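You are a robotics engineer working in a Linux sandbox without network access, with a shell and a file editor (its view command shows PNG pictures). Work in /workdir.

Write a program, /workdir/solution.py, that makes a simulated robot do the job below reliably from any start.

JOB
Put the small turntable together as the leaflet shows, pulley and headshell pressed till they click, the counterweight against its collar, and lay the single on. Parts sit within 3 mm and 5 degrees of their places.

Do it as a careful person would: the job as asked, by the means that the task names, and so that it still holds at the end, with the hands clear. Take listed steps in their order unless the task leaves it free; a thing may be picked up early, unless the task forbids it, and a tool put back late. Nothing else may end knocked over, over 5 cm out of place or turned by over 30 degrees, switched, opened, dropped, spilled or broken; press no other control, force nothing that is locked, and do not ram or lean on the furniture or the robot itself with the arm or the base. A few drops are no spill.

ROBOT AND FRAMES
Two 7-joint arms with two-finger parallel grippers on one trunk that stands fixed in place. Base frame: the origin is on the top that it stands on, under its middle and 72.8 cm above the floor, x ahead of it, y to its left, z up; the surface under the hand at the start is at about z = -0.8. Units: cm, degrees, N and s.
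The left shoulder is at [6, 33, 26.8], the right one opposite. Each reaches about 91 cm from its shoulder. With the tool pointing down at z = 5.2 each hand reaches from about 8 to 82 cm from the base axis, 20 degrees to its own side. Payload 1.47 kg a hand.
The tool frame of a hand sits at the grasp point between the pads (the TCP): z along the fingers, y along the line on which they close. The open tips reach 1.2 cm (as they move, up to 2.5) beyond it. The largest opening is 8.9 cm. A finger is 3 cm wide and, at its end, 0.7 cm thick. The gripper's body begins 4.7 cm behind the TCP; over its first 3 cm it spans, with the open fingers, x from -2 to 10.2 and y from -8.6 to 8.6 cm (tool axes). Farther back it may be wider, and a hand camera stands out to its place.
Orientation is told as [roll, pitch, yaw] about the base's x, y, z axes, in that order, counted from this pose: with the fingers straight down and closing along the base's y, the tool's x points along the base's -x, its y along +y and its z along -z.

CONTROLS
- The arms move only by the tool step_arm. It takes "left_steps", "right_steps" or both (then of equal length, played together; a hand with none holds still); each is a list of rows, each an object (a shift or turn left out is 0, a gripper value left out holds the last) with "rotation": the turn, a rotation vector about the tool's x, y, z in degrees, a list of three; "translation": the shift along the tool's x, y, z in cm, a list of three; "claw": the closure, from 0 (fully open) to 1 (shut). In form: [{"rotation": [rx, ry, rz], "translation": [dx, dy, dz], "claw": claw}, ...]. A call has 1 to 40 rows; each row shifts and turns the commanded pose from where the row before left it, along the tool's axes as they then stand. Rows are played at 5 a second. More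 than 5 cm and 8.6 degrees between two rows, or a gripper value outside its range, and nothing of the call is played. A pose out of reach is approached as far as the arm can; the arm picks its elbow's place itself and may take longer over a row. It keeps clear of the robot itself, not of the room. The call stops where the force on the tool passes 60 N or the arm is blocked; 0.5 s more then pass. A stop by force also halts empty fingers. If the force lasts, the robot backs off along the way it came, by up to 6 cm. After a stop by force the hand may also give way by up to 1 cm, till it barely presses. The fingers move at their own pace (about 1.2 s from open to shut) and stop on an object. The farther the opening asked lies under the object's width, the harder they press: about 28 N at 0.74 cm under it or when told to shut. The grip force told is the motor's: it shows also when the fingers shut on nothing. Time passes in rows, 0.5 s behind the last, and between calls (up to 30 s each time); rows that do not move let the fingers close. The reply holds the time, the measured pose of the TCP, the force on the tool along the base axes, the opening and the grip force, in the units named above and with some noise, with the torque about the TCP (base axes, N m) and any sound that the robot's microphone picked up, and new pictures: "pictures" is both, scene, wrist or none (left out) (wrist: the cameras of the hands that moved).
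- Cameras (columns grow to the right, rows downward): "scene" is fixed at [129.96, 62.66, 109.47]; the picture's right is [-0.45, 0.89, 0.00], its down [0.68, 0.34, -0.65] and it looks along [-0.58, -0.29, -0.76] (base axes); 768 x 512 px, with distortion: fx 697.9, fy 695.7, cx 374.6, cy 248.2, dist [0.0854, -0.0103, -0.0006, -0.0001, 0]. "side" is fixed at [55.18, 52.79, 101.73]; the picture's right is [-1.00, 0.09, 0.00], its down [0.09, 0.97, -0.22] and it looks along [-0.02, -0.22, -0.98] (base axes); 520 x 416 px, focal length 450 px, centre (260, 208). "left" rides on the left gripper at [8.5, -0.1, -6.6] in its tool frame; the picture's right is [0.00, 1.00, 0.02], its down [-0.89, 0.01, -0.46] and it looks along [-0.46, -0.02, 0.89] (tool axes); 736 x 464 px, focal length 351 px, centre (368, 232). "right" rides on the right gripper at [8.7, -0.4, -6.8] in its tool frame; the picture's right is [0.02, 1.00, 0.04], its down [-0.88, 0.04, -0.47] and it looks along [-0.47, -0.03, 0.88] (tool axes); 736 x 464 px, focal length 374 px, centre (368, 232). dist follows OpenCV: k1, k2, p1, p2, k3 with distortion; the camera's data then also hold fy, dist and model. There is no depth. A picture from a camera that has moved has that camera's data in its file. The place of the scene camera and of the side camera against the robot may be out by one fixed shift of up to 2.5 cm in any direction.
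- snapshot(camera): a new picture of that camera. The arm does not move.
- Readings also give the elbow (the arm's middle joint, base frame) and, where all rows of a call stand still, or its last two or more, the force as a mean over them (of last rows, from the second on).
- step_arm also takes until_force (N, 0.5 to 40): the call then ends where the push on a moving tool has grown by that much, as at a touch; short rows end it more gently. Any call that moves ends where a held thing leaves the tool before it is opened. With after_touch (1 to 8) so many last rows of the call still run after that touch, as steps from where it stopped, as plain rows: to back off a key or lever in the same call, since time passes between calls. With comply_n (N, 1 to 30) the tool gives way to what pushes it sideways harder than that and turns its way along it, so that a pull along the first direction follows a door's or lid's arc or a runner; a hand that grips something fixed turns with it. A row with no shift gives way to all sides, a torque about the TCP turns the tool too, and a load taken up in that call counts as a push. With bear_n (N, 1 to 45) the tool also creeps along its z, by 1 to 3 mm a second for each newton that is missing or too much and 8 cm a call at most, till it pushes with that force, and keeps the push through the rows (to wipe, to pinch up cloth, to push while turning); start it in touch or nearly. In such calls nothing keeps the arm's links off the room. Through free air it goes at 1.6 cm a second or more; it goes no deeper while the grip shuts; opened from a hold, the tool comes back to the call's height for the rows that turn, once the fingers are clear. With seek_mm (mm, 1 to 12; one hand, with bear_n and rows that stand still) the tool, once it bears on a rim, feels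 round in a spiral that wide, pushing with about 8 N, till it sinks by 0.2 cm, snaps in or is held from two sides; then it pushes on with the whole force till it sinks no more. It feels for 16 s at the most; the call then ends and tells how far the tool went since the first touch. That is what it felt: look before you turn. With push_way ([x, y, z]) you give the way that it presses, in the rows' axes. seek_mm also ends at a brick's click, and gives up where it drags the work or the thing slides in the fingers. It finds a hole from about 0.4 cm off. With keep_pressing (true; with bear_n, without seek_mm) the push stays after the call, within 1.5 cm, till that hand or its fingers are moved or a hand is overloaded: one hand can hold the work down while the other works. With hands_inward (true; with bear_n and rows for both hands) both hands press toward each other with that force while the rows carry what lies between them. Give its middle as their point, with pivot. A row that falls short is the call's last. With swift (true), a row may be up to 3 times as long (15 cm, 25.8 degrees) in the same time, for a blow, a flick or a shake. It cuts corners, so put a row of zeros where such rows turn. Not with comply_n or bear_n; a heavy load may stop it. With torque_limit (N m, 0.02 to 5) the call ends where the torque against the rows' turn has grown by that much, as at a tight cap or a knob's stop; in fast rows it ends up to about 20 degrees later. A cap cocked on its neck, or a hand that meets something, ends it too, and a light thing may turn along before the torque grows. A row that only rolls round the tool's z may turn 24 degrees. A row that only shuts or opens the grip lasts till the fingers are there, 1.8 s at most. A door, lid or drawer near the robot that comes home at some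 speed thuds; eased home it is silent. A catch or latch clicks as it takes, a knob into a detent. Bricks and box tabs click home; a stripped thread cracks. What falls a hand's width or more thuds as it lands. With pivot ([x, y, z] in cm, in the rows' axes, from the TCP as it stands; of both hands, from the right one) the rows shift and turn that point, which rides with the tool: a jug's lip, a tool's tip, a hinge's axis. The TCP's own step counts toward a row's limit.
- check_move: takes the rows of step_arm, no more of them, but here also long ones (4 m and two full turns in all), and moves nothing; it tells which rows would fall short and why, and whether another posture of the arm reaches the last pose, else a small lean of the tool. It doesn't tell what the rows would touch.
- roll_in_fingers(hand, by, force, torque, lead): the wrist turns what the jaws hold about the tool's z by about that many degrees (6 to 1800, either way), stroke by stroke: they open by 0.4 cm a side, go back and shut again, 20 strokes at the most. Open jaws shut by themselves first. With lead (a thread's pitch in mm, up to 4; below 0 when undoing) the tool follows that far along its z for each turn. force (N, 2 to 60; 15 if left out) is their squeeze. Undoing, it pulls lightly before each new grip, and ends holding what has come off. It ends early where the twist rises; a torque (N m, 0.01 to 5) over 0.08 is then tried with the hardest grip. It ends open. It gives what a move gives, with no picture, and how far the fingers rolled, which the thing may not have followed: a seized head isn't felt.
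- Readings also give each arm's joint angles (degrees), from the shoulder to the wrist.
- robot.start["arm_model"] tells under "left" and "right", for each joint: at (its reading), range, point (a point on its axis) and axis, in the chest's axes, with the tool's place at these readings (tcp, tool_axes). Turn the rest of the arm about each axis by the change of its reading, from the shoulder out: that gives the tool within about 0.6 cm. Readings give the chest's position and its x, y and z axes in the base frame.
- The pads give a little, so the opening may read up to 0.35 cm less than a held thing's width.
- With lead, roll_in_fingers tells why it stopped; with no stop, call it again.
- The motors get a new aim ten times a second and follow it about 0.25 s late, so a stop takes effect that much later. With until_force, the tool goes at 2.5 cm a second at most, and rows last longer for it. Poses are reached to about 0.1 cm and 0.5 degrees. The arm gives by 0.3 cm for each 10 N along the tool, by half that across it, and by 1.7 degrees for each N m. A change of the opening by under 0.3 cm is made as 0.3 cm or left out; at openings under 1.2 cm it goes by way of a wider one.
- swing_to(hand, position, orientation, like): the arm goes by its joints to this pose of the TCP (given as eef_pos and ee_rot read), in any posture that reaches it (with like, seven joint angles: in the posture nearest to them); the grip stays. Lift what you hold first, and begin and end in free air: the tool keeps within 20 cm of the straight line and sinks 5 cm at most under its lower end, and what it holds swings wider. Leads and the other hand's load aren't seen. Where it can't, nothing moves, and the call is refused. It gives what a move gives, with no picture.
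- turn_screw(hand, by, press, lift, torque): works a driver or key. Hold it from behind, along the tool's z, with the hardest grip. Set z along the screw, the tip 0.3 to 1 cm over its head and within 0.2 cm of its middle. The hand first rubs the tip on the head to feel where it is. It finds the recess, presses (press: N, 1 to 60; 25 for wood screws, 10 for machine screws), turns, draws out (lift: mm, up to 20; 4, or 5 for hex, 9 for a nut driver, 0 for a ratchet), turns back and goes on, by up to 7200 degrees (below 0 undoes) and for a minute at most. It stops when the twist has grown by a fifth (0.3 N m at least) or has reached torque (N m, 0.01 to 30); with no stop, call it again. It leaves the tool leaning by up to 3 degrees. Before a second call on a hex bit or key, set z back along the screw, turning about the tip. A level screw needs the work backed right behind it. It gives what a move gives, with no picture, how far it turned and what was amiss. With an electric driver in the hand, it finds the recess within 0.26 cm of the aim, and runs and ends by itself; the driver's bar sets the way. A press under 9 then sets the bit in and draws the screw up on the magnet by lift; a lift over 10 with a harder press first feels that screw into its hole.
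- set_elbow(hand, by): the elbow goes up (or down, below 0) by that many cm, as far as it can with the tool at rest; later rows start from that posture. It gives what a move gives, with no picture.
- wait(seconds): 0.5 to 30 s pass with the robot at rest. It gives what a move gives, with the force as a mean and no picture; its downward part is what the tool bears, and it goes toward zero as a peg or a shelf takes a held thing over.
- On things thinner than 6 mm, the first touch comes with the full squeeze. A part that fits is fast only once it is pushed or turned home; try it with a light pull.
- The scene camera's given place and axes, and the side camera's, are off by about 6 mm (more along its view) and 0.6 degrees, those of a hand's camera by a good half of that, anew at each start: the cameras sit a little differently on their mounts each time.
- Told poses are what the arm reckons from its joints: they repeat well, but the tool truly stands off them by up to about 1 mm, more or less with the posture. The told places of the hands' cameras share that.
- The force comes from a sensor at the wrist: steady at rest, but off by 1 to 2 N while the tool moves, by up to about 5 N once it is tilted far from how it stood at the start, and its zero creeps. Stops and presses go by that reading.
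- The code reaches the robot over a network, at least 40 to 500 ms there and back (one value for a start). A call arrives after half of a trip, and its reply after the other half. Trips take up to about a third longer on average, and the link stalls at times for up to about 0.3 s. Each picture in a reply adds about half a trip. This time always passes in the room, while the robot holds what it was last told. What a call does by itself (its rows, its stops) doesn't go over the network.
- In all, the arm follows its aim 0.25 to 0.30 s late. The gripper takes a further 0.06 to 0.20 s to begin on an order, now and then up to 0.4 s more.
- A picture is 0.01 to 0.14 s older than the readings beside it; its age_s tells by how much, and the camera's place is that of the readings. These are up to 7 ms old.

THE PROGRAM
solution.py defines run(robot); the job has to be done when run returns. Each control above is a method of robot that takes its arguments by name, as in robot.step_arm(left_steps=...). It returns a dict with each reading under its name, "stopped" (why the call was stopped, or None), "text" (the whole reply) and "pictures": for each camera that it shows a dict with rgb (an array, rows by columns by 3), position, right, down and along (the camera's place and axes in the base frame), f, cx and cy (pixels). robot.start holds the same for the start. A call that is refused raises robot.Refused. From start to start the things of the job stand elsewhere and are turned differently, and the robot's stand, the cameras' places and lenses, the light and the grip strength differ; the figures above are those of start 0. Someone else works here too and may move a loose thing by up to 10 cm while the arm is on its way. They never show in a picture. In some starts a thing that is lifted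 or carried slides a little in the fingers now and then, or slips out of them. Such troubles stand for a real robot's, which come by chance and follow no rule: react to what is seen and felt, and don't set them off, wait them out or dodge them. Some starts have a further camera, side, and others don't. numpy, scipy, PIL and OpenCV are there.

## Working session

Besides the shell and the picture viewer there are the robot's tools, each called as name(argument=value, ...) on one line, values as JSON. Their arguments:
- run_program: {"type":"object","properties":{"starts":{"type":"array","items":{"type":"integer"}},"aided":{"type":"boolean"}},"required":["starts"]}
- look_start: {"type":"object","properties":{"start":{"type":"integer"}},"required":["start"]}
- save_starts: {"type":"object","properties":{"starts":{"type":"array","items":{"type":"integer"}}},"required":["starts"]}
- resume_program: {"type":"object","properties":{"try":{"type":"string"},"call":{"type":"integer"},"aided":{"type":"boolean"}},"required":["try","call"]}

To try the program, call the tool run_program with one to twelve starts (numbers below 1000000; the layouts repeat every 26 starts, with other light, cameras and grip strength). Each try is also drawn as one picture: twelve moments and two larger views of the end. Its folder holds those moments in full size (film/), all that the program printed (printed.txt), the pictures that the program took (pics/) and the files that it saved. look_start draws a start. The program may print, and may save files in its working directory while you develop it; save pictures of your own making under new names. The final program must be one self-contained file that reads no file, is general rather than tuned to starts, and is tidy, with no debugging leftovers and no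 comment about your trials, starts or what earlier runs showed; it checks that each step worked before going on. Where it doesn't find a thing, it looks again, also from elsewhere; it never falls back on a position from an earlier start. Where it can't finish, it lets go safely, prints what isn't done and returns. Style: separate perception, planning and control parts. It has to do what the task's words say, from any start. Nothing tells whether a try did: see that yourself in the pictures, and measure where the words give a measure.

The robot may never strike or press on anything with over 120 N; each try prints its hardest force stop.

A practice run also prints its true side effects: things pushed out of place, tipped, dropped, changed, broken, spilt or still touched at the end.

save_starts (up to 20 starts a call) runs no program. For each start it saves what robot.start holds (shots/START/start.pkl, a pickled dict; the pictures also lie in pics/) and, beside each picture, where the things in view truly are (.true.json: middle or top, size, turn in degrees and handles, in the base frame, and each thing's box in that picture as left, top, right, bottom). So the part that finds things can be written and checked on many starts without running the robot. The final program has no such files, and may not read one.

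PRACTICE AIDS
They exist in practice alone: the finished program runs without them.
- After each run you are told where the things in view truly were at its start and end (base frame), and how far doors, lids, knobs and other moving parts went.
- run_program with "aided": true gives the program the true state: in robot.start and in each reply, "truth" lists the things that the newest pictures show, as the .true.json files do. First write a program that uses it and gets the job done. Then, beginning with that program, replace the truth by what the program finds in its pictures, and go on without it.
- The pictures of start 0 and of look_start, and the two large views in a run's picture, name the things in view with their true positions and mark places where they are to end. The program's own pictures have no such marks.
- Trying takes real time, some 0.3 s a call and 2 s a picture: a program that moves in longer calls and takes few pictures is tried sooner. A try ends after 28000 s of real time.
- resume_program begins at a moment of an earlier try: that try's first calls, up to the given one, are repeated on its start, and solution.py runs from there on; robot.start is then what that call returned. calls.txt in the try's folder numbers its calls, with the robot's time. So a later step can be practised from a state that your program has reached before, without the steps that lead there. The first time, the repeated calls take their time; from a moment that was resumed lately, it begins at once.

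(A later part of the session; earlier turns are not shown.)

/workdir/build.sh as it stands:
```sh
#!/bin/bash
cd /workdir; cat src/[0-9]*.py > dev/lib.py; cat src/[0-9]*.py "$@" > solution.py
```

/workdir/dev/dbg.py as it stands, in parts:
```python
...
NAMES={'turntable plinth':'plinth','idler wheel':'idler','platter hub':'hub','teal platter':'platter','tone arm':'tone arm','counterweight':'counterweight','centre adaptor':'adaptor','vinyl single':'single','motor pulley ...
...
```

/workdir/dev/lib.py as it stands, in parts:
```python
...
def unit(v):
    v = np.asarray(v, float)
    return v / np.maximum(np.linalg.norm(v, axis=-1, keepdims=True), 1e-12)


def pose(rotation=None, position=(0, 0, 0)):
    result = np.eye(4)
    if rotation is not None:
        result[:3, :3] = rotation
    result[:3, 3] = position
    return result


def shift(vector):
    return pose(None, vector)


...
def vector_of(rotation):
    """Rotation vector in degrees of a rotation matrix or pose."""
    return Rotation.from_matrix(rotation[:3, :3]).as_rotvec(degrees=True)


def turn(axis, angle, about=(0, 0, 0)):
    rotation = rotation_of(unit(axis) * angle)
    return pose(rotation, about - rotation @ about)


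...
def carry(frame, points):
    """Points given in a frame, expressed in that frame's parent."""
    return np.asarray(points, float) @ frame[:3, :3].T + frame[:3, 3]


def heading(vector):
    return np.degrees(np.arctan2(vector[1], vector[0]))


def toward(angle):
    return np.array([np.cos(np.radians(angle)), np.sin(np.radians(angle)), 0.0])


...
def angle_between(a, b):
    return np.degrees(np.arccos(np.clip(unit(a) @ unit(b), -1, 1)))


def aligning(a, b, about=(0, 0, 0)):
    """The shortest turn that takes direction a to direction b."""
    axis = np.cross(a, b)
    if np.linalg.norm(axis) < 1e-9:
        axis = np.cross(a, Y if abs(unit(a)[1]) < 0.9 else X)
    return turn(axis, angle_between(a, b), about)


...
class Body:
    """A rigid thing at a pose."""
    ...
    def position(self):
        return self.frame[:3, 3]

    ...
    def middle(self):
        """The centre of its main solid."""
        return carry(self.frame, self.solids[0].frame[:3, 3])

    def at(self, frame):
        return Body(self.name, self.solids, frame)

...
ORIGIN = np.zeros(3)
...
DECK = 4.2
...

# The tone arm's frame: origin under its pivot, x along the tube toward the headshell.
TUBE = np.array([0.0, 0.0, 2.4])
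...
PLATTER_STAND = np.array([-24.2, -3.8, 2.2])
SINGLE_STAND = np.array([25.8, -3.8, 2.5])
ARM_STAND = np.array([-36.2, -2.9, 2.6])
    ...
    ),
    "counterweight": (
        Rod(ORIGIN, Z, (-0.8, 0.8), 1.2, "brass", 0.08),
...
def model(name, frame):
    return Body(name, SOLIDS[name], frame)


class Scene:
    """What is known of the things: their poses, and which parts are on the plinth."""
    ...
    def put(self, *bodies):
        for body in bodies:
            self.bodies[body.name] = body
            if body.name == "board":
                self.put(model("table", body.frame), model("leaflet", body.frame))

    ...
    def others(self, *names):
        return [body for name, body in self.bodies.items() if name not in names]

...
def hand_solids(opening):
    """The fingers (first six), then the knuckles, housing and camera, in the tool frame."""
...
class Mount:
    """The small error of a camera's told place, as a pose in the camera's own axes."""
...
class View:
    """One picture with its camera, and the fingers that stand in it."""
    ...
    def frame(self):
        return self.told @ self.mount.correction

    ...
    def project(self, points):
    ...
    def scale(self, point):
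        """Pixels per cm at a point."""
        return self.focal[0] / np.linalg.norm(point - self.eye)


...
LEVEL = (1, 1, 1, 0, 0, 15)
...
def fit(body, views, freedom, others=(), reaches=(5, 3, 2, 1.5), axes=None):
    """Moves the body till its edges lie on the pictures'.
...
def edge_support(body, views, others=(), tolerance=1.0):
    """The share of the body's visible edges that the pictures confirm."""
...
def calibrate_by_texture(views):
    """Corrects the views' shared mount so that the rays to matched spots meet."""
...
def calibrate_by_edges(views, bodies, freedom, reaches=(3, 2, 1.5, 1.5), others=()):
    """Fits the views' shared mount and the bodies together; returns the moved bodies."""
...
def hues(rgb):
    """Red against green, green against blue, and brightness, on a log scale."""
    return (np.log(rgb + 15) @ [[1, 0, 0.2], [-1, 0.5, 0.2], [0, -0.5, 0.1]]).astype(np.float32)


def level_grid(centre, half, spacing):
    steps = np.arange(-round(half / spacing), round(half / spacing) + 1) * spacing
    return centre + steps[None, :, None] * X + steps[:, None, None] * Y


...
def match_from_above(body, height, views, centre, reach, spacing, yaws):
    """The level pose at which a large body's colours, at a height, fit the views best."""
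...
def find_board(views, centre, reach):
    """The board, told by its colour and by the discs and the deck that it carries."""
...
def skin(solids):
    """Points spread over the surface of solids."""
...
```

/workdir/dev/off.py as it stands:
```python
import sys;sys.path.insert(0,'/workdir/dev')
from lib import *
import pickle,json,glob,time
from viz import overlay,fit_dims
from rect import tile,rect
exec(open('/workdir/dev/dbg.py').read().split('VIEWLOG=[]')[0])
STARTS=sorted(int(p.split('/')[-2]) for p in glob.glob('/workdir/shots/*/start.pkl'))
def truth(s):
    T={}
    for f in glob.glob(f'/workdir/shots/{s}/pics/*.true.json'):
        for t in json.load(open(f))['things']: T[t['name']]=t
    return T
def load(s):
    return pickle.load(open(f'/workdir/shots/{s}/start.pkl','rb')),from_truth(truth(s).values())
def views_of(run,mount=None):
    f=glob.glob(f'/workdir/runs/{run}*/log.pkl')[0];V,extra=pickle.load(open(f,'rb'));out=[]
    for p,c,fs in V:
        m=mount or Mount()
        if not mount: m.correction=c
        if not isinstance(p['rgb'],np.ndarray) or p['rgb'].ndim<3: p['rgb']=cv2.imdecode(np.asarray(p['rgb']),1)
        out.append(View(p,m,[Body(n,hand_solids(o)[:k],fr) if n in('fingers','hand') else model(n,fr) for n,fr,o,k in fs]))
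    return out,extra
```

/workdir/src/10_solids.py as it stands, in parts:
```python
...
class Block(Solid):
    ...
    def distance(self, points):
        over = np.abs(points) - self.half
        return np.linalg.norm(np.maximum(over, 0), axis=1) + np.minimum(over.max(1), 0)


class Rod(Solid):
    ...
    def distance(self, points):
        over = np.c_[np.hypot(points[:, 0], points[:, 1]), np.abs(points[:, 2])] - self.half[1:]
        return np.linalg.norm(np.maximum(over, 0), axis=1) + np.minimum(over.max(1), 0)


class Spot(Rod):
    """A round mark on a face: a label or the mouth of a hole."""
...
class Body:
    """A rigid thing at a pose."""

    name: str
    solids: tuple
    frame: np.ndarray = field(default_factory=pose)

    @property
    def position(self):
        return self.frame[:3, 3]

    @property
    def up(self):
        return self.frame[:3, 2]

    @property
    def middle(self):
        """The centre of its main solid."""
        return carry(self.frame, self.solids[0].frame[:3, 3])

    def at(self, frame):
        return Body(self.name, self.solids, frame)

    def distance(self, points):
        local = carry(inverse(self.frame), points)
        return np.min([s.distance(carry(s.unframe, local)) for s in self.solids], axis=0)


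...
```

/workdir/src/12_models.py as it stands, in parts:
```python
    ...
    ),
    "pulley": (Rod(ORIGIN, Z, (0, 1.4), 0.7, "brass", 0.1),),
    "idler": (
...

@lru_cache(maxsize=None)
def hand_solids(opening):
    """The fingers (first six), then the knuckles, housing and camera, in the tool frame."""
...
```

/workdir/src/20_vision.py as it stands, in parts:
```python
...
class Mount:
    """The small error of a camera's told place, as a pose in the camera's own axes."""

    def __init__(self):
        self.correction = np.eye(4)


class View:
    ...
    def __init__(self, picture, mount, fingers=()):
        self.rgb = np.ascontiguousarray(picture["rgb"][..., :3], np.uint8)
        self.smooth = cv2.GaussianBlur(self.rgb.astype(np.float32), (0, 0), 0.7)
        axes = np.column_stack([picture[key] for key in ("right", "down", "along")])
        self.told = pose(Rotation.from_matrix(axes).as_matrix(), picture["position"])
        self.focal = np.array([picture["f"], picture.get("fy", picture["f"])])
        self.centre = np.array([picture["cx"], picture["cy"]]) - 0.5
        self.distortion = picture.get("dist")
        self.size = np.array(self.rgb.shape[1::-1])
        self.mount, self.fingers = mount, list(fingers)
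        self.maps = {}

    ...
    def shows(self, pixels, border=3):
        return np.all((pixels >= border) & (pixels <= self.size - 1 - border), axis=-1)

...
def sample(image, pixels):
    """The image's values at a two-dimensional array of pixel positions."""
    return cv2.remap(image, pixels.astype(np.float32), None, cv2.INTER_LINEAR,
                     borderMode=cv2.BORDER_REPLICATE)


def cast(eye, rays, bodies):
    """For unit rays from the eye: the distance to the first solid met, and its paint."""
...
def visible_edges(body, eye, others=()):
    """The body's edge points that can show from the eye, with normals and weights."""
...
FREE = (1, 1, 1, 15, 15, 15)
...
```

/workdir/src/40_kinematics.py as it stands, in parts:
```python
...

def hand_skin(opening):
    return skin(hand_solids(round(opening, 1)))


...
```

```bash
cd /workdir
cat > /tmp/d1.py <<'EOF'
exec(open('/workdir/dev/off.py').read())
OUT={};ims=[]
for s in (0,27,2,3,31,6,58,7,8,9,11,38):
    d,B=load(s);m=Mount();V,_=views_of(f'009_start{s}/'[:-1]+'/../009_start%d'%s,m) if 0 else (None,None)
    import glob as g_
    raw,_=pickle.load(open(f'/workdir/runs/009_start{s}/log.pkl','rb'))
    V=[View({**p,'rgb':cv2.imdecode(p['rgb'],1)},m,[Body(n,hand_solids(o)[:k],fr) for n,fr,o,k in fs]) for p,c,fs in raw[-9:-1]]
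    t=time.time();calibrate_by_texture(V);t1=time.time()-t;c0=np.r_[m.correction[:3,3],vector_of(m.correction)]
    b,sc=find_board(V,np.array([55,15,0.]),20)
    p,sp=match_from_above(model('plinth',pose()),DECK,V,b.position,25,.5,range(0,180,3))
    ps=[fit(p.at(p.frame@turn(Z,a)),V,LEVEL,reaches=(14,9,5,3,2)) for a in (0,180)];su=[edge_support(q,V) for q in ps];p=ps[int(np.argmax(su))]
    b=b.at(shift((p.position[2]-b.position[2])*Z)@b.frame)
    ds=[match_from_above(model(n,pose()),.5,V,carry(b.frame,st),12,.4,[0]) for n,st in (('platter',PLATTER_STAND),('single',SINGLE_STAND))]
    dd=[fit(x[0],V,LEVEL,[p],reaches=(9,5,3,2)) for x in ds]
    b=fit(b,V,(2,2,.1,0,0,5),[p,*dd],reaches=(14,9,5,3,2))
    b,p,*dd=calibrate_by_edges(V,[b,p,*dd],LEVEL);c1=np.r_[m.correction[:3,3],vector_of(m.correction)]
    print(s,'%.1f %.1f'%(t1,time.time()-t),'ncc',np.round([sc,sp,ds[0][1],ds[1][1]],2),'flip',np.round(su,2),'mount',c1,'d',np.abs(c1-c0).max().round(2))
    print('   ',*[(x.position-B[x.name].position).round(1) for x in (b,p,*dd)],np.round([edge_support(x,V,[y for y in (b,p,*dd) if y is not x]) for x in (b,p,*dd)],2))
    OUT[s]=(m.correction,[(x.name,x.frame) for x in (b,p,*dd)])
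    row=[]
    for n in ('pulley','idler','hub','adaptor','counterweight','headshell'):
        c=B[n].middle
        for vs in (V[:4],V[4:]):
            v=min(vs,key=lambda v:np.linalg.norm(v.project(c)-v.centre));u=v.project(c);h=(4 if n=='hub' else 3)*v.scale(c);k=54/h
            row.append(cv2.warpAffine(v.rgb[...,::-1].copy(),np.array([[k,0,-k*(u[0]-h)],[0,k,-k*(u[1]-h)]]),(108,108),flags=cv2.INTER_CUBIC))
    ims.append(np.hstack(row))
pickle.dump(OUT,open('/workdir/dev/survey.pkl','wb'));cv2.imwrite('/tmp/m.png',np.vstack(ims))
EOF
python3 /tmp/d1.py
```

```text
0 0.7 3.4 ncc [0.72 0.79 0.88 0.74] flip [0.75 0.3 ] mount [-0.07 -0.18  0.08 -0.03 -0.07  0.08] d 0.06
    [-0.  -0.  -0.1] [-0.1  0.  -0. ] [-0.   0.1  0.1] [-0.1  0.  -0.1] [0.67 0.76 0.88 0.73]
27 0.7 3.4 ncc [0.76 0.65 0.9  0.75] flip [0.31 0.77] mount [-0.09 -0.15  0.39 -0.09 -0.33 -0.51] d 0.24
    [ 0.   0.  -0.1] [-0. -0. -0.] [ 0. -0.  0.] [ 0.  -0.1 -0. ] [0.68 0.79 0.92 0.83]
2 0.7 3.4 ncc [0.76 0.67 0.91 0.75] flip [0.34 0.77] mount [-0.47  0.32 -0.24  0.1  -0.41  0.1 ] d 0.11
    [ 0.1 -0.1 -0. ] [-0. -0. -0.] [ 0. -0.  0.] [0.1 0.  0.1] [0.65 0.78 0.92 0.79]
3 0.9 3.6 ncc [0.77 0.72 0.92 0.79] flip [0.79 0.34] mount [ 0.07 -0.03 -0.47 -0.31  0.11 -0.1 ] d 0.04
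    [0.1 0.  0.1] [0. 0. 0.] [0.  0.  0.1] [0.  0.1 0.1] [0.61 0.79 0.91 0.84]
31 0.8 3.4 ncc [0.73 0.72 0.89 0.77] flip [0.77 0.32] mount [ 0.32  0.5  -0.27 -0.26 -0.04  0.07] d 0.18
    [ 0.1 -0.  -0.1] [0. 0. 0.] [0.  0.  0.1] [-0. -0.  0.] [0.68 0.79 0.9  0.82]
6 0.7 3.4 ncc [0.73 0.76 0.89 0.72] flip [0.8  0.33] mount [ 0.13 -0.07 -0.28  0.13  0.03  0.05] d 0.11
    [-0.1  0.  -0.1] [-0.1  0.  -0.1] [-0.1 -0.  -0.1] [ 0.  -0.1 -0.1] [0.64 0.8  0.92 0.82]
58 0.7 3.4 ncc [0.74 0.7  0.89 0.73] flip [0.77 0.33] mount [-0.2   0.26 -0.25 -0.22  0.1   0.18] d 0.09
    [-0. -0. -0.] [-0.1  0.  -0.1] [-0.1 -0.  -0. ] [ 0. -0. -0.] [0.67 0.78 0.92 0.83]
7 0.7 3.4 ncc [0.75 0.71 0.9  0.8 ] flip [0.77 0.3 ] mount [-0.18 -0.19  0.23  0.25 -0.22  0.82] d 0.07
    [-0. -0. -0.] [-0.1 -0.  -0. ] [-0.  0.  0.] [-0.  -0.1 -0. ] [0.68 0.77 0.92 0.83]
8 0.7 3.3 ncc [0.72 0.66 0.89 0.73] flip [0.31 0.77] mount [-0.42 -0.28 -0.88  0.16  0.06  0.09] d 0.2
    [ 0.1 -0.   0.1] [0.1 0.  0. ] [0. 0. 0.] [0.  0.  0.1] [0.66 0.78 0.91 0.82]
9 0.7 3.4 ncc [0.76 0.63 0.89 0.75] flip [0.79 0.36] mount [-0.05 -0.04  0.39 -0.11  0.01 -0.1 ] d 0.08
    [ 0.   0.1 -0.1] [-0.   0.  -0.1] [-0.   0.1 -0. ] [-0.1 -0.  -0.1] [0.7  0.8  0.9  0.85]
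11 0.7 3.4 ncc [0.74 0.71 0.9  0.79] flip [0.79 0.35] mount [ 0.19  0.1   0.3  -0.03  0.08 -0.01] d 0.04
    [ 0.  -0.  -0.1] [-0.   0.  -0.1] [-0.   0.1 -0.1] [ 0.  0. -0.] [0.68 0.79 0.92 0.89]
38 0.9 3.6 ncc [0.72 0.64 0.9  0.8 ] flip [0.79 0.34] mount [-0.47 -0.04 -0.93 -0.21 -0.13  0.1 ] d 0.17
    [ 0.1 -0.  -0.1] [ 0.  -0.1 -0.1] [ 0. -0. -0.] [ 0.  -0.1 -0.1] [0.71 0.8  0.89 0.84]
```

View /tmp/m.png

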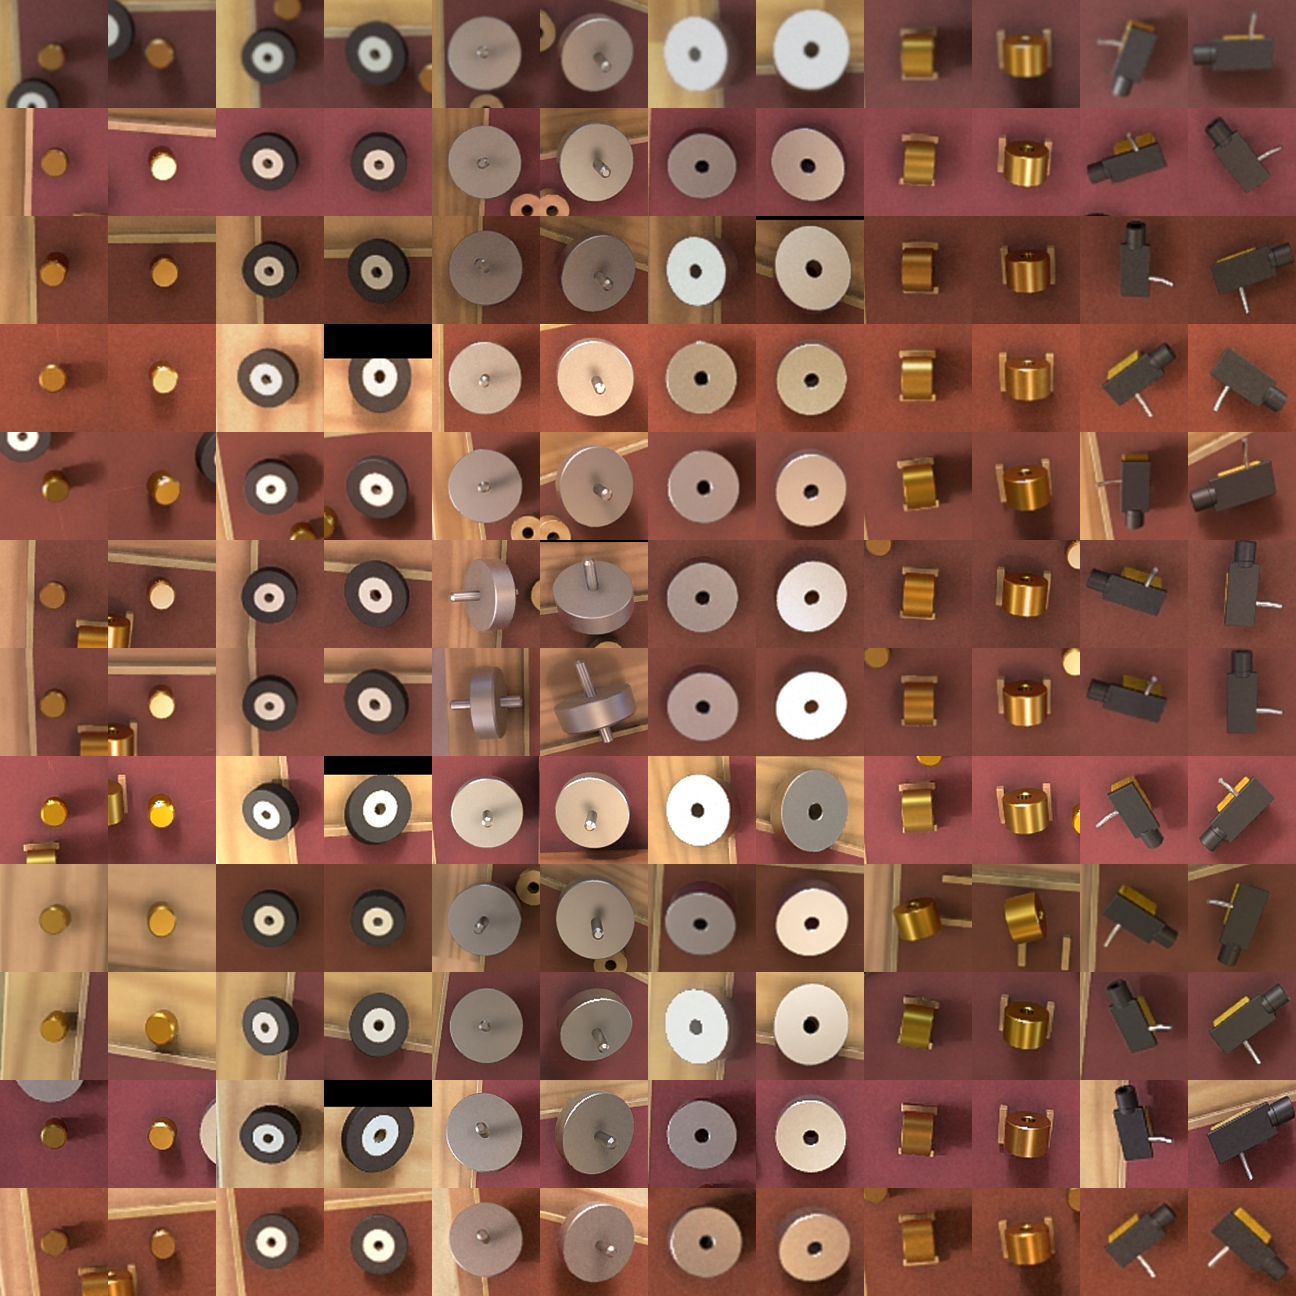

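```bash
cd /workdir
cat > src/32_parts.py <<'EOF'
DIRECTIONS = 8


def edge_maps(view):
    """For each edge direction, how clearly such an edge lies at or next to each pixel."""
    if view.maps is None:
        dx, dy = (cv2.Sobel(view.smooth, cv2.CV_32F, *order, scale=1 / 8)
                  for order in ((1, 0), (0, 1)))
        xx, xy, yy = (np.einsum("ijk,ijk->ij", a, b) for a, b in ((dx, dx), (dx, dy), (dy, dy)))
        grain = max(2.0, 2 * np.sqrt(np.percentile(xx + yy, 30)))
        maps = []
        for x, y, _ in (toward(180 * k / DIRECTIONS).tolist() for k in range(DIRECTIONS)):
            across = np.sqrt(np.abs(x * x * xx + 2 * x * y * xy + y * y * yy))
            clear = across - 1.5 * np.sqrt(np.abs(xx + yy - across ** 2)) - grain
            for side in (-1, 1):
                step = np.array([[1, 0, side * x], [0, 1, side * y]])
                clear *= across >= cv2.warpAffine(across, step, across.shape[::-1])
            clear = (255 * np.sqrt(np.clip(clear / 8, 0, 1))).astype(np.uint8)
            maps.append(cv2.GaussianBlur(cv2.dilate(clear, np.ones((3, 3))), (0, 0), 0.8))
        view.maps = np.array(maps)
    return view.maps


def floor_heights(points, bodies):
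    """The height of whatever lies under each point."""
    eye = points.mean(0) + 2000 * Z
    rays = unit(points - eye)
    return eye[2] + np.minimum(cast(eye, rays, bodies)[0], 2100) * rays[:, 2]


def busy_spots(views, known, centre, reach, count):
    """Places where edges of all directions gather in every view, as they do round a small thing."""
    grid = level_grid(centre, reach, 1.0)
    points = grid.reshape(-1, 3)
    points[:, 2] = floor_heights(points, known) + 1.2
    total, seen = np.zeros(len(points)), np.full(len(points), 0.5)
    for view in views:
        density = np.array([cv2.GaussianBlur(m[::2, ::2].astype(np.float32), (0, 0),
                                             0.55 * view.focal[0] / (view.eye[2] - centre[2]))
                            for m in edge_maps(view)])
        crossing = np.sqrt(density * np.roll(density, DIRECTIONS // 2, 0)).mean(0)
        pixels = view.project(points)
        shown = view.shows(pixels) & np.isinf(cast(view.eye, unit(points - view.eye),
                                                   view.fingers)[0])
        total += shown * np.sqrt(sample(crossing, pixels.reshape(len(grid), -1, 2) / 2)).ravel()
        seen += shown
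    bustle, spots = total / seen * (np.abs(points[:, 2] - centre[2] - 5) < 7), []
    while len(spots) < count and bustle.max() > 0.5:
        spots.append(points[bustle.argmax()])
        bustle[np.abs(points - spots[-1])[:, :2].max(1) < 2.5] = 0
    return spots


def slide_over(body, views, reach):
    """Slides the body sideways to where the pictures have most edges along its own."""
    offsets = level_grid(ORIGIN, reach, 0.2).reshape(-1, 3)
    found, total = np.zeros(len(offsets)), 10.0
    for view in views:
        points, normals, weights = visible_edges(body, view.eye)
        chosen = slice(None, None, 1 + len(points) // 60)
        points, normals, weights = points[chosen], normals[chosen], weights[chosen]
        pixels = view.project(points)
        along = view.project(points + 0.01 * unit(np.cross(normals, points - view.eye))) - pixels
        layers = np.rint((heading(along.T) + 90) * DIRECTIONS / 180).astype(int) % DIRECTIONS
        moves = view.project(body.middle + offsets) - view.project(body.middle)
        places = np.clip(np.rint(pixels + moves[:, None]), 0, view.size - 1).astype(int)
        found += edge_maps(view)[layers, places[..., 1], places[..., 0]] @ weights / 255
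        total += weights.sum()
    return found.max() / total, body.at(shift(offsets[found.argmax()]) @ body.frame)


def nearest_views(views, point, count=4):
    showing = [view for view in views if view.shows(view.project(point), 15)
               and np.isinf(cast(view.eye, unit([point - view.eye]), view.fingers)[0][0])]
    return sorted(showing, key=lambda view: -view.scale(point))[:count]


def main_colour(body, views, others=()):
    """The hues that the views show where the body's main paint should be."""
    solid, colours = body.solids[0], []
    points = carry(body.frame @ solid.frame, list(product((-0.6, 0, 0.6), repeat=3)) * solid.half)
    for view in views:
        rays, pixels = unit(points - view.eye), view.project(points)
        depth, paints = cast(view.eye, rays, [body])
        shown = (paints == solid.paint) & (depth < cast(view.eye, rays, [*others, *view.fingers])[0])
        colours += list(sample(view.smooth, pixels[None])[0][shown & view.shows(pixels)])
    return np.median(hues(np.array(colours)), axis=0) if colours else np.zeros(3)


def laid(name, rotation, spot, floor):
    """The part in an attitude with its middle over a spot and its lowest point on the floor."""
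    body = model(name, rotation)
    lowest = carry(rotation, skin(body.solids))[:, 2].min()
    return body.at(shift((*(spot - body.middle)[:2], floor - lowest)) @ rotation)


def attitudes(tilts, step=15, axis=Y):
    return [turn(Z, yaw) @ turn(axis, tilt) for tilt in tilts for yaw in range(0, 360, step)]


# The attitudes in which each part can lie, the likelier ones first.
ATTITUDES = {
    "pulley": ([pose(), turn(X, 180)], attitudes([90], 30)),
    "idler": ([pose()], attitudes([22], 45), attitudes([90])),
    "hub": ([pose()], attitudes([34, 60, 90, 137], 20)),
    "adaptor": ([pose()], attitudes([20], 45), attitudes([90])),
    "counterweight": (attitudes([90])[:12], [pose()]),
    "headshell": (attitudes([0]), attitudes([90, -60, 165], axis=X)),
    "tone arm": (attitudes([0, 10], 4), attitudes([90, -90], 4, X)),
}
EOF
sed -i 's/self.maps = {}/self.maps = None/' src/20_vision.py
cat >> dev/off.py <<'EOF'
SURVEYS=(0,27,2,3,31,6,58,7,8,9,11,38)
def survey_of(s):
    m=Mount();raw,_=pickle.load(open(f'/workdir/runs/009_start{s}/log.pkl','rb'))
    V=[View({**p,'rgb':cv2.imdecode(p['rgb'],1)},m,[Body(n,hand_solids(o)[:k],fr) for n,fr,o,k in fs]) for p,c,fs in raw[-9:-1]]
    m.correction,bs=pickle.load(open('/workdir/dev/survey.pkl','rb'))[s];S=Scene();S.put(*[model(*b) for b in bs])
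    return V,S
EOF
./build.sh; cat > /tmp/d2.py <<'EOF'
exec(open('/workdir/dev/off.py').read())
for s in SURVEYS:
    d,B=load(s);V,S=survey_of(s);t=time.time()
    sp=np.array(busy_spots(V,S.others(),S['board'].position,45,60));t1=time.time()-t;o=[]
    for n in ('hub','adaptor','idler','headshell','counterweight','pulley'):
        k=np.flatnonzero(np.abs(sp-B[n].middle)[:,:2].max(1)<2.4);o.append(int(k[0]) if len(k) else -1)
    print(s,'%.1f'%t1,len(sp),o,*[main_colour(b,V).round(2) for b in (S['plinth'],S['board'],B['pulley'],B['adaptor'],B['headshell'])])
EOF
python3 /tmp/d2.py
```

```text
0 0.5 60 [-1, -1, 5, 37, 6, 28] [0.03 0.08 2.64] [0.05 0.03 2.44] [0.36 0.26 2.33] [-0.   -0.    2.71] [0.09 0.01 2.21]
27 0.5 60 [-1, -1, 37, 51, 13, 52] [0.17 0.07 2.63] [0.17 0.04 2.34] [0.37 0.28 2.42] [0.15 0.04 2.5 ] [0.12 0.04 2.2 ]
2 0.5 60 [58, 36, 14, 33, 15, 44] [0.13 0.11 2.57] [0.15 0.11 2.32] [0.41 0.38 2.31] [0.11 0.05 2.54] [0.12 0.05 2.16]
3 0.5 60 [-1, -1, 16, 46, 14, 55] [0.08 0.06 2.69] [0.14 0.08 2.44] [0.41 0.37 2.44] [0.15 0.1  2.54] [0.12 0.05 2.22]
31 0.5 60 [-1, -1, 27, 34, 15, -1] [0.13 0.06 2.66] [0.19 0.06 2.44] [0.38 0.43 2.35] [0.18 0.05 2.52] [0.17 0.03 2.16]
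6 0.5 60 [15, 53, 7, 25, 6, 6] [0.11 0.07 2.74] [0.13 0.06 2.45] [0.39 0.26 2.4 ] [0.12 0.04 2.62] [0.11 0.02 2.2 ]
58 0.5 60 [17, -1, 22, 42, 3, 3] [0.13 0.08 2.67] [0.14 0.06 2.38] [0.36 0.33 2.43] [0.15 0.02 2.66] [0.11 0.01 2.19]
7 0.5 60 [-1, -1, 14, 52, 6, 30] [0.   0.06 2.79] [0.14 0.06 2.51] [0.34 0.66 2.44] [0.04 0.02 2.53] [0.1  0.03 2.26]
8 0.5 60 [-1, -1, 42, 45, 11, 37] [0.12 0.08 2.63] [0.12 0.09 2.33] [0.3  0.41 2.42] [0.12 0.04 2.53] [0.09 0.05 2.12]
9 0.5 60 [-1, -1, 37, 53, 33, 58] [0.07 0.12 2.67] [0.2  0.02 2.31] [0.33 0.51 2.38] [0.05 0.02 2.71] [0.07 0.04 2.19]
11 0.5 60 [-1, -1, 41, 32, 33, -1] [0.05 0.05 2.65] [0.1  0.01 2.39] [0.35 0.35 2.33] [0.11 0.03 2.51] [ 0.08 -0.02  2.15]
38 0.5 60 [-1, 55, 27, 52, 20, 41] [0.16 0.11 2.71] [0.18 0.1  2.41] [0.43 0.29 2.32] [0.21 0.1  2.59] [0.16 0.04 2.21]
```

```bash
cd /workdir && python3 - <<'EOF'
p='src/32_parts.py';s=open(p).read()
a=s.index('def busy_spots');b=s.index('def slide_over')
s=s[:a]+'''def ramp(value, none, full):
    return np.clip((value - none) / (full - none), 0, 1)


def likeness(paint, rgb, deck):
    """How much colours look like a paint, in a camera that shows the deck with the given hues."""
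    red, yellow, light = np.moveaxis(hues(rgb) - np.float32(deck), -1, 0)
    if paint == "brass":
        return ramp(yellow, 0.08, 0.2)
    if paint == "teal":
        return ramp(red, -0.15, -0.35)
    if paint == "black":
        return ramp(light, -0.22, -0.36) * ramp(red, 0.3, 0.15)
    grey = ramp(red + 1.5 * yellow, 0.27, 0.1) * ramp(red, -0.4, -0.25) * ramp(light, -0.5, -0.35)
    return grey * ramp(np.abs(red) + np.abs(yellow) + np.abs(light), -0.03, 0.12)


def in_sight(view, points, border=3):
    clear = np.isinf(cast(view.eye, unit(points - view.eye), view.fingers)[0])
    return clear & view.shows(view.project(points), border)


def likely_spots(name, views, known, centre, reach, count):
    """Places near the centre where all views show a patch of the part's paint and size."""
    body = laid(name, ATTITUDES[name][0][0], ORIGIN, 0)
    radius = np.sort(body.solids[0].half)[1:].mean()
    grid = level_grid(centre, reach, 0.6)
    points = grid.reshape(-1, 3)
    points[:, 2] = floor_heights(points, known) + body.middle[2]
    total, seen = np.zeros(len(points)), np.full(len(points), 0.7)
    for view in views:
        paint = likeness(body.solids[0].paint, view.smooth, view.mount.deck)
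        size = radius * view.focal[0] / (view.eye[2] - centre[2])
        inner, outer = (cv2.blur(paint, (int(share * size) | 1,) * 2) for share in (1.3, 4))
        shown = in_sight(view, points)
        total += shown * sample(inner - 0.9 * outer, view.project(grid)).ravel()
        seen += shown
    scores, spots = total / seen * (np.abs(points[:, 2] - centre[2] - 4) < 9), []
    while len(spots) < count and scores.max() > 0.05:
        spots.append(points[scores.argmax()])
        scores[np.linalg.norm((points - spots[-1])[:, :2], axis=1) < 1.2 + radius] = 0
    return spots


'''+s[b:]
a=s.index('def nearest_views');b=s.index('def laid')
s=s[:a]+'''def nearest_views(views, point, count=4):
    showing = [view for view in views if in_sight(view, np.array([point]), 15)[0]]
    return sorted(showing, key=lambda view: -view.scale(point))[:count]


def main_colours(body, view, others=()):
    """The colours that a view shows where the body's main paint should be."""
    solid = body.solids[0]
    points = carry(body.frame @ solid.frame, list(product((-0.6, 0, 0.6), repeat=3)) * solid.half)
    rays, pixels = unit(points - view.eye), view.project(points)
    depth, paints = cast(view.eye, rays, [body])
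    shown = (paints == solid.paint) & (depth < cast(view.eye, rays, [*others, *view.fingers])[0])
    return sample(view.smooth, pixels[None])[0][shown & view.shows(pixels)]


def belief(body, views, others):
    """How well the views confirm the body at its pose, by its edges and its paint."""
    paint = np.concatenate([likeness(body.solids[0].paint, main_colours(body, view, others),
                                     view.mount.deck) for view in views])
    return edge_support(body, views, others) * ramp(paint.sum() / max(len(paint), 1), 0, 0.35)


'''+s[b:]
s+='''SURE, LIKELY = 0.62, 0.42


def find_small_part(name, views, known, centre, reach):
    """The part at the pose that the views confirm best, and the belief in it."""
    spots = likely_spots(name, views, known, centre, reach, 10)
    trials = sorted(product(range(len(spots)), range(len(ATTITUDES[name]))), key=sum)
    best, best_belief, best_spot = None, 0.0, None
    for index, tier in trials:
        if best_belief > SURE and index != best_spot:
            continue
        spot, near = spots[index], nearest_views(views, spots[index])
        floors = floor_heights(level_grid(spot, 1.5, 0.75).reshape(-1, 3), known).round(2)
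        levels, counts = np.unique(floors, return_counts=True)
        guesses = [slide_over(laid(name, attitude, spot, floor), near, 1.8) if near else (0, None)
                   for attitude in ATTITUDES[name][tier] for floor in levels[counts > 5]]
        for score, guess in sorted(guesses, key=lambda pair: -pair[0])[:3]:
            if score > 0.2:
                body = fit(guess, near, FREE, known, (4, 3, 3, 2, 1.5))
                trust = belief(body, near, known)
                if trust > best_belief:
                    best, best_belief, best_spot = body, trust, index
    return best, best_belief


'''
open(p,'w').write(s)
p='src/20_vision.py';s=open(p).read()
s=s.replace('''    """The small error of a camera's told place, as a pose in the camera's own axes."""

    def __init__(self):
        self.correction = np.eye(4)
''','''    """What is learnt of a camera: the error of its told place, and the hues it gives the deck."""

    def __init__(self):
        self.correction, self.deck = np.eye(4), None
''')
open(p,'w').write(s)
EOF
sed -i 's/    return V,S$/    m.deck=np.median(hues(np.concatenate([main_colours(S["plinth"],v) for v in V])),0);return V,S/' dev/off.py
./build.sh; cat > /tmp/d2.py <<'EOF'
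exec(open('/workdir/dev/off.py').read())
for s in SURVEYS[int(sys.argv[1])::2]:
    d,B=load(s);V,S=survey_of(s);t=time.time();o=[];T=truth(s);T={NAMES.get(k):v for k,v in T.items()}
    a=fit(model('tone arm',S['board'].frame@shift(ARM_STAND)@turn(Z,90)),V,LEVEL,S.others());o.append('arm %.2f'%belief(a,V,S.others()));S.put(a)
    for n in ('hub','adaptor','idler','headshell','counterweight','pulley'):
        sp=np.array(likely_spots(n,V,S.others(),S['board'].position,45,10))
        k=np.flatnonzero(np.abs(sp-B[n].middle)[:,:2].max(1)<1.8)
        b,tr=find_small_part(n,V,S.others(),S['board'].position,45)
        c=carry(b.frame,1.1*Z) if n=='hub' else b.middle;c0=np.array(T[n]['centre']) if n=='hub' else B[n].middle
        o.append('%s #%d %.2f e%.2f t%d/%d'%(n[:3],k[0] if len(k) else -1,tr,np.linalg.norm(c-c0),angle_between(b.up,Z),T[n]['tilt']));S.put(b)
    print(s,'%.0fs'%(time.time()-t),' | '.join(o),flush=True)
EOF
export OMP_NUM_THREADS=1 OPENBLAS_NUM_THREADS=1; python3 /tmp/d2.py 0 & python3 /tmp/d2.py 1; wait
```

```text
27 11s arm 0.75 | hub #0 0.78 e0.08 t0/0 | ada #1 0.87 e0.01 t2/0 | idl #-1 0.82 e63.87 t89/0 | hea #0 0.78 e0.05 t1/90 | cou #0 0.73 e0.04 t90/90 | pul #0 0.75 e0.04 t175/0
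0 12s arm 0.73 | hub #1 0.78 e0.08 t0/0 | ada #0 0.70 e0.06 t16/20 | idl #-1 0.78 e31.25 t88/0 | hea #0 0.64 e0.02 t1/90 | cou #0 0.62 e0.07 t89/90 | pul #0 0.67 e0.13 t3/0
3 10s arm 0.80 | hub #0 0.81 e0.11 t1/0 | ada #0 0.87 e0.05 t2/0 | idl #-1 0.81 e44.73 t91/0 | hea #0 0.80 e0.13 t0/90 | cou #0 0.69 e0.07 t90/90 | pul #0 0.72 e0.11 t3/0
2 10s arm 0.78 | hub #0 0.63 e0.12 t0/0 | ada #0 0.74 e0.09 t18/21 | idl #-1 0.47 e44.11 t94/0 | hea #0 0.75 e0.06 t0/90 | cou #0 0.66 e0.06 t90/90 | pul #0 0.71 e0.11 t4/0
6 9s arm 0.67 | hub #0 0.73 e0.19 t56/55 | ada #0 0.85 e0.16 t2/0 | idl #-1 0.79 e39.33 t88/0 | hea #0 0.78 e0.06 t1/90 | cou #0 0.78 e0.18 t90/90 | pul #0 0.73 e0.15 t175/0
31 10s arm 0.79 | hub #0 0.73 e0.02 t1/0 | ada #0 0.83 e0.08 t0/0 | idl #-1 0.79 e31.63 t90/0 | hea #0 0.69 e0.04 t1/90 | cou #0 0.75 e0.05 t89/90 | pul #0 0.71 e0.05 t2/0
7 9s arm 0.82 | hub #0 0.83 e0.10 t0/0 | ada #0 0.72 e0.09 t15/16 | idl #-1 0.71 e41.07 t89/21 | hea #0 0.80 e0.05 t0/90 | cou #0 0.77 e0.03 t89/90 | pul #0 0.79 e0.05 t3/0
58 11s arm 0.81 | hub #1 0.61 e0.20 t91/90 | ada #0 0.83 e0.05 t2/0 | idl #-1 0.53 e32.34 t84/0 | hea #0 0.78 e0.04 t1/90 | cou #0 0.73 e0.12 t89/90 | pul #0 0.77 e0.07 t4/0
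9 11s arm 0.79 | hub #0 0.78 e0.13 t0/0 | ada #1 0.75 e0.08 t15/18 | idl #-1 0.51 e34.19 t6/23 | hea #0 0.76 e0.08 t0/90 | cou #0 0.76 e0.11 t89/90 | pul #0 0.80 e0.17 t2/0
8 9s arm 0.81 | hub #0 0.74 e0.08 t0/0 | ada #0 0.81 e0.05 t1/0 | idl #6 0.95 e0.02 t1/0 | hea #0 0.77 e0.07 t0/90 | cou #0 0.74 e0.12 t90/90 | pul #0 0.88 e0.12 t2/0
38 10s arm 0.70 | hub #1 0.69 e0.19 t0/0 | ada #0 0.85 e0.26 t9/0 | idl #-1 0.74 e29.72 t83/0 | hea #0 0.73 e0.10 t1/90 | cou #0 0.67 e0.11 t90/90 | pul #0 0.66 e0.12 t6/0
11 8s arm 0.81 | hub #0 0.71 e0.10 t0/0 | ada #0 0.86 e0.11 t1/0 | idl #-1 0.74 e30.36 t92/0 | hea #0 0.82 e0.04 t0/90 | cou #0 0.80 e0.05 t90/90 | pul #0 0.71 e0.14 t176/0
```

```bash
cd /workdir && python3 - <<'EOF'
p='src/32_parts.py';s=open(p).read()
s=s.replace("for share in (1.3, 4))","for share in (1.8, 4.5))")
s=s.replace('''    return eye[2] + np.minimum(cast(eye, rays, bodies)[0], 2100) * rays[:, 2]''','''    return eye[2] + np.minimum(cast(eye, rays, bodies)[0], 2100) * rays[:, 2]''')
a=s.index('SURE, LIKELY')
s=s[:a]+'''SURE, LIKELY = 0.6, 0.42


def refined(body, views, known, reaches=(4, 3, 3, 2, 1.5)):
    """A loose part fitted to the views. One that is nearly square to the floor rests on it."""
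    body = fit(body, views, FREE, known, reaches)
    for square in (Z, -Z, body.up * (1, 1, 0)):
        if angle_between(body.up, square) < 22 / max(body.extent, 2):
            body = body.at(aligning(body.up, square, body.middle) @ body.frame)
            return fit(body, views, LEVEL, known, (2, 1.5))
    return body


def rests(body, known):
    """Whether the body touches something known without lying inside it."""
    points = carry(body.frame, skin(body.solids))
    return abs(min(other.distance(points).min() for other in known)) < 0.6


def find_small_part(name, views, known, centre, reach):
    """The part at the pose that the views confirm best, and the belief in it."""
    spots = likely_spots(name, views, known, centre, reach, 10)
    trials = sorted(product(range(len(spots)), range(len(ATTITUDES[name]))), key=sum)
    best, best_belief, best_spot = None, 0.0, None
    for index, tier in trials:
        spot, near = spots[index], nearest_views(views, spots[index])
        if len(near) < 2 or (best_belief > SURE and index != best_spot):
            continue
        floors = floor_heights(level_grid(spot, 1.5, 0.75).reshape(-1, 3), known).round(1)
        levels, counts = np.unique(floors, return_counts=True)
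        guesses = [slide_over(laid(name, attitude, spot, floor), near, 1.8)
                   for attitude in ATTITUDES[name][tier] for floor in levels[counts > 5]]
        for score, guess in sorted(guesses, key=lambda pair: -pair[0])[:3]:
            if score > 0.2:
                body = refined(guess, near, known)
                trust = belief(body, near, known) * rests(body, known)
                if trust > best_belief:
                    best, best_belief, best_spot = body, trust, index
    return best, best_belief


'''
s=s.replace('''    return edge_support(body, views, others) * ramp(paint.sum() / max(len(paint), 1), 0, 0.35)''','''    return edge_support(body, views, others) * ramp(paint.sum() / len(views), 0, 6)''')
open(p,'w').write(s)
p='src/12_models.py';s=open(p).read()
s=s.replace('''    "pulley": (Rod(ORIGIN, Z, (0, 1.4), 0.7, "brass", 0.1),),''','''    "pulley": (
        Rod(ORIGIN, Z, (0, 1.4), 0.7, "brass", 0.1),
        Spot(ORIGIN, -Z, 0.25, "hole"),
    ),''')
open(p,'w').write(s)
p='src/10_solids.py';s=open(p).read()
s=s.replace('''    def at(self, frame):''','''    @property
    def extent(self):
        """Half the length of its longest solid."""
        return max(solid.half.max() for solid in self.solids)

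    def at(self, frame):''')
k=open('src/40_kinematics.py').read();a=k.index('@lru_cache(maxsize=None)\ndef skin');b=k.index('def hand_skin')
s+=k[a:b];open('src/40_kinematics.py','w').write(k[:a]+k[b:])
open(p,'w').write(s)
EOF
./build.sh; sed -i "s/;S.put(b)$/;S.put(b);o[-1]+=' alt %.2f'%find_small_part(n,V,S.others(),S['board'].position,45)[1]/" /tmp/d2.py; export OMP_NUM_THREADS=1 OPENBLAS_NUM_THREADS=1; python3 /tmp/d2.py 0 & python3 /tmp/d2.py 1; wait
```

```text
0 23s arm 0.73 | hub #0 0.77 e0.09 t0/0 alt 0.82 | ada #0 0.70 e0.06 t16/20 alt 0.35 | idl #-1 0.80 e30.18 t90/0 alt 0.80 | hea #0 0.63 e0.03 t0/90 alt 0.64 | cou #0 0.62 e0.07 t89/90 alt 0.57 | pul #0 0.65 e0.14 t0/0 alt 0.80
27 27s arm 0.75 | hub #0 0.79 e0.07 t0/0 alt 0.30 | ada #1 0.86 e0.01 t0/0 alt 0.43 | idl #7 0.97 e0.08 t0/0 alt 0.96 | hea #0 0.77 e0.03 t0/90 alt 0.78 | cou #0 0.74 e0.04 t90/90 alt 0.39 | pul #0 0.74 e0.09 t0/0 alt 0.63
3 22s arm 0.80 | hub #0 0.47 e1.42 t0/0 alt 0.25 | ada #0 0.85 e0.07 t0/0 alt 0.52 | idl #-1 0.60 e35.91 t90/0 alt 0.62 | hea #0 0.79 e0.13 t0/90 alt 0.80 | cou #0 0.70 e0.07 t90/90 alt 0.70 | pul #0 0.69 e0.13 t0/0 alt 0.61
2 31s arm 0.78 | hub #0 0.62 e0.11 t0/0 alt 0.25 | ada #0 0.74 e0.09 t19/21 alt 0.76 | idl #5 0.96 e0.06 t0/0 alt 0.51 | hea #0 0.74 e0.07 t0/90 alt 0.41 | cou #0 0.68 e0.07 t90/90 alt 0.60 | pul #0 0.67 e0.16 t0/0 alt 0.60
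6 23s arm 0.67 | hub #0 0.73 e0.19 t56/55 alt 0.28 | ada #0 0.84 e0.14 t0/0 alt 0.49 | idl #-1 0.56 e32.65 t89/0 alt 0.56 | hea #0 0.77 e0.08 t0/90 alt 0.78 | cou #0 0.78 e0.18 t90/90 alt 0.72 | pul #0 0.67 e0.16 t0/0 alt 0.74
31 35s arm 0.79 | hub #0 0.72 e0.02 t0/0 alt 0.33 | ada #0 0.83 e0.08 t0/0 alt 0.51 | idl #9 0.91 e0.07 t0/0 alt 0.73 | hea #0 0.69 e0.03 t0/90 alt 0.43 | cou #0 0.74 e0.05 t89/90 alt 0.37 | pul #0 0.67 e0.05 t0/0 alt 0.75
7 31s arm 0.82 | hub #0 0.83 e0.10 t0/0 alt 0.24 | ada #1 0.72 e0.09 t15/16 alt 0.79 | idl #7 0.96 e0.05 t21/21 alt 0.46 | hea #0 0.81 e0.05 t0/90 alt 0.45 | cou #0 0.77 e0.03 t89/90 alt 0.75 | pul #0 0.75 e0.07 t0/0 alt 0.81
58 29s arm 0.81 | hub #1 0.58 e0.23 t90/90 alt 0.22 | ada #0 0.82 e0.02 t0/0 alt 0.87 | idl #5 0.96 e0.09 t0/0 alt 0.96 | hea #0 0.77 e0.03 t0/90 alt 0.46 | cou #0 0.73 e0.12 t89/90 alt 0.67 | pul #0 0.72 e0.13 t0/0 alt 0.78
8 21s arm 0.81 | hub #0 0.74 e0.07 t0/0 alt 0.22 | ada #0 0.81 e0.06 t0/0 alt 0.86 | idl #1 0.95 e0.02 t0/0 alt 0.95 | hea #0 0.77 e0.07 t0/90 alt 0.78 | cou #0 0.76 e0.12 t90/90 alt 0.76 | pul #0 0.88 e0.10 t0/0 alt 0.43
9 38s arm 0.79 | hub #0 0.78 e0.11 t0/0 alt 0.62 | ada #1 0.76 e0.08 t14/18 alt 0.43 | idl #5 0.95 e0.06 t22/23 alt 0.55 | hea #0 0.76 e0.08 t0/90 alt 0.43 | cou #0 0.75 e0.11 t89/90 alt 0.72 | pul #0 0.79 e0.16 t0/0 alt 0.60
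11 35s arm 0.81 | hub #0 0.70 e0.14 t0/0 alt 0.25 | ada #0 0.86 e0.11 t0/0 alt 0.92 | idl #-1 0.54 e35.13 t90/0 alt 0.52 | hea #0 0.81 e0.05 t0/90 alt 0.44 | cou #0 0.78 e0.05 t90/90 alt 0.77 | pul #0 0.73 e0.14 t0/0 alt 0.81
38 38s arm 0.70 | hub #0 0.70 e0.17 t0/0 alt 0.38 | ada #0 0.83 e0.15 t0/0 alt 0.49 | idl #-1 0.76 e19.34 t89/0 alt 0.63 | hea #0 0.72 e0.09 t0/90 alt 0.74 | cou #0 0.67 e0.11 t90/90 alt 0.63 | pul #1 0.65 e0.11 t0/0 alt 0.48
```

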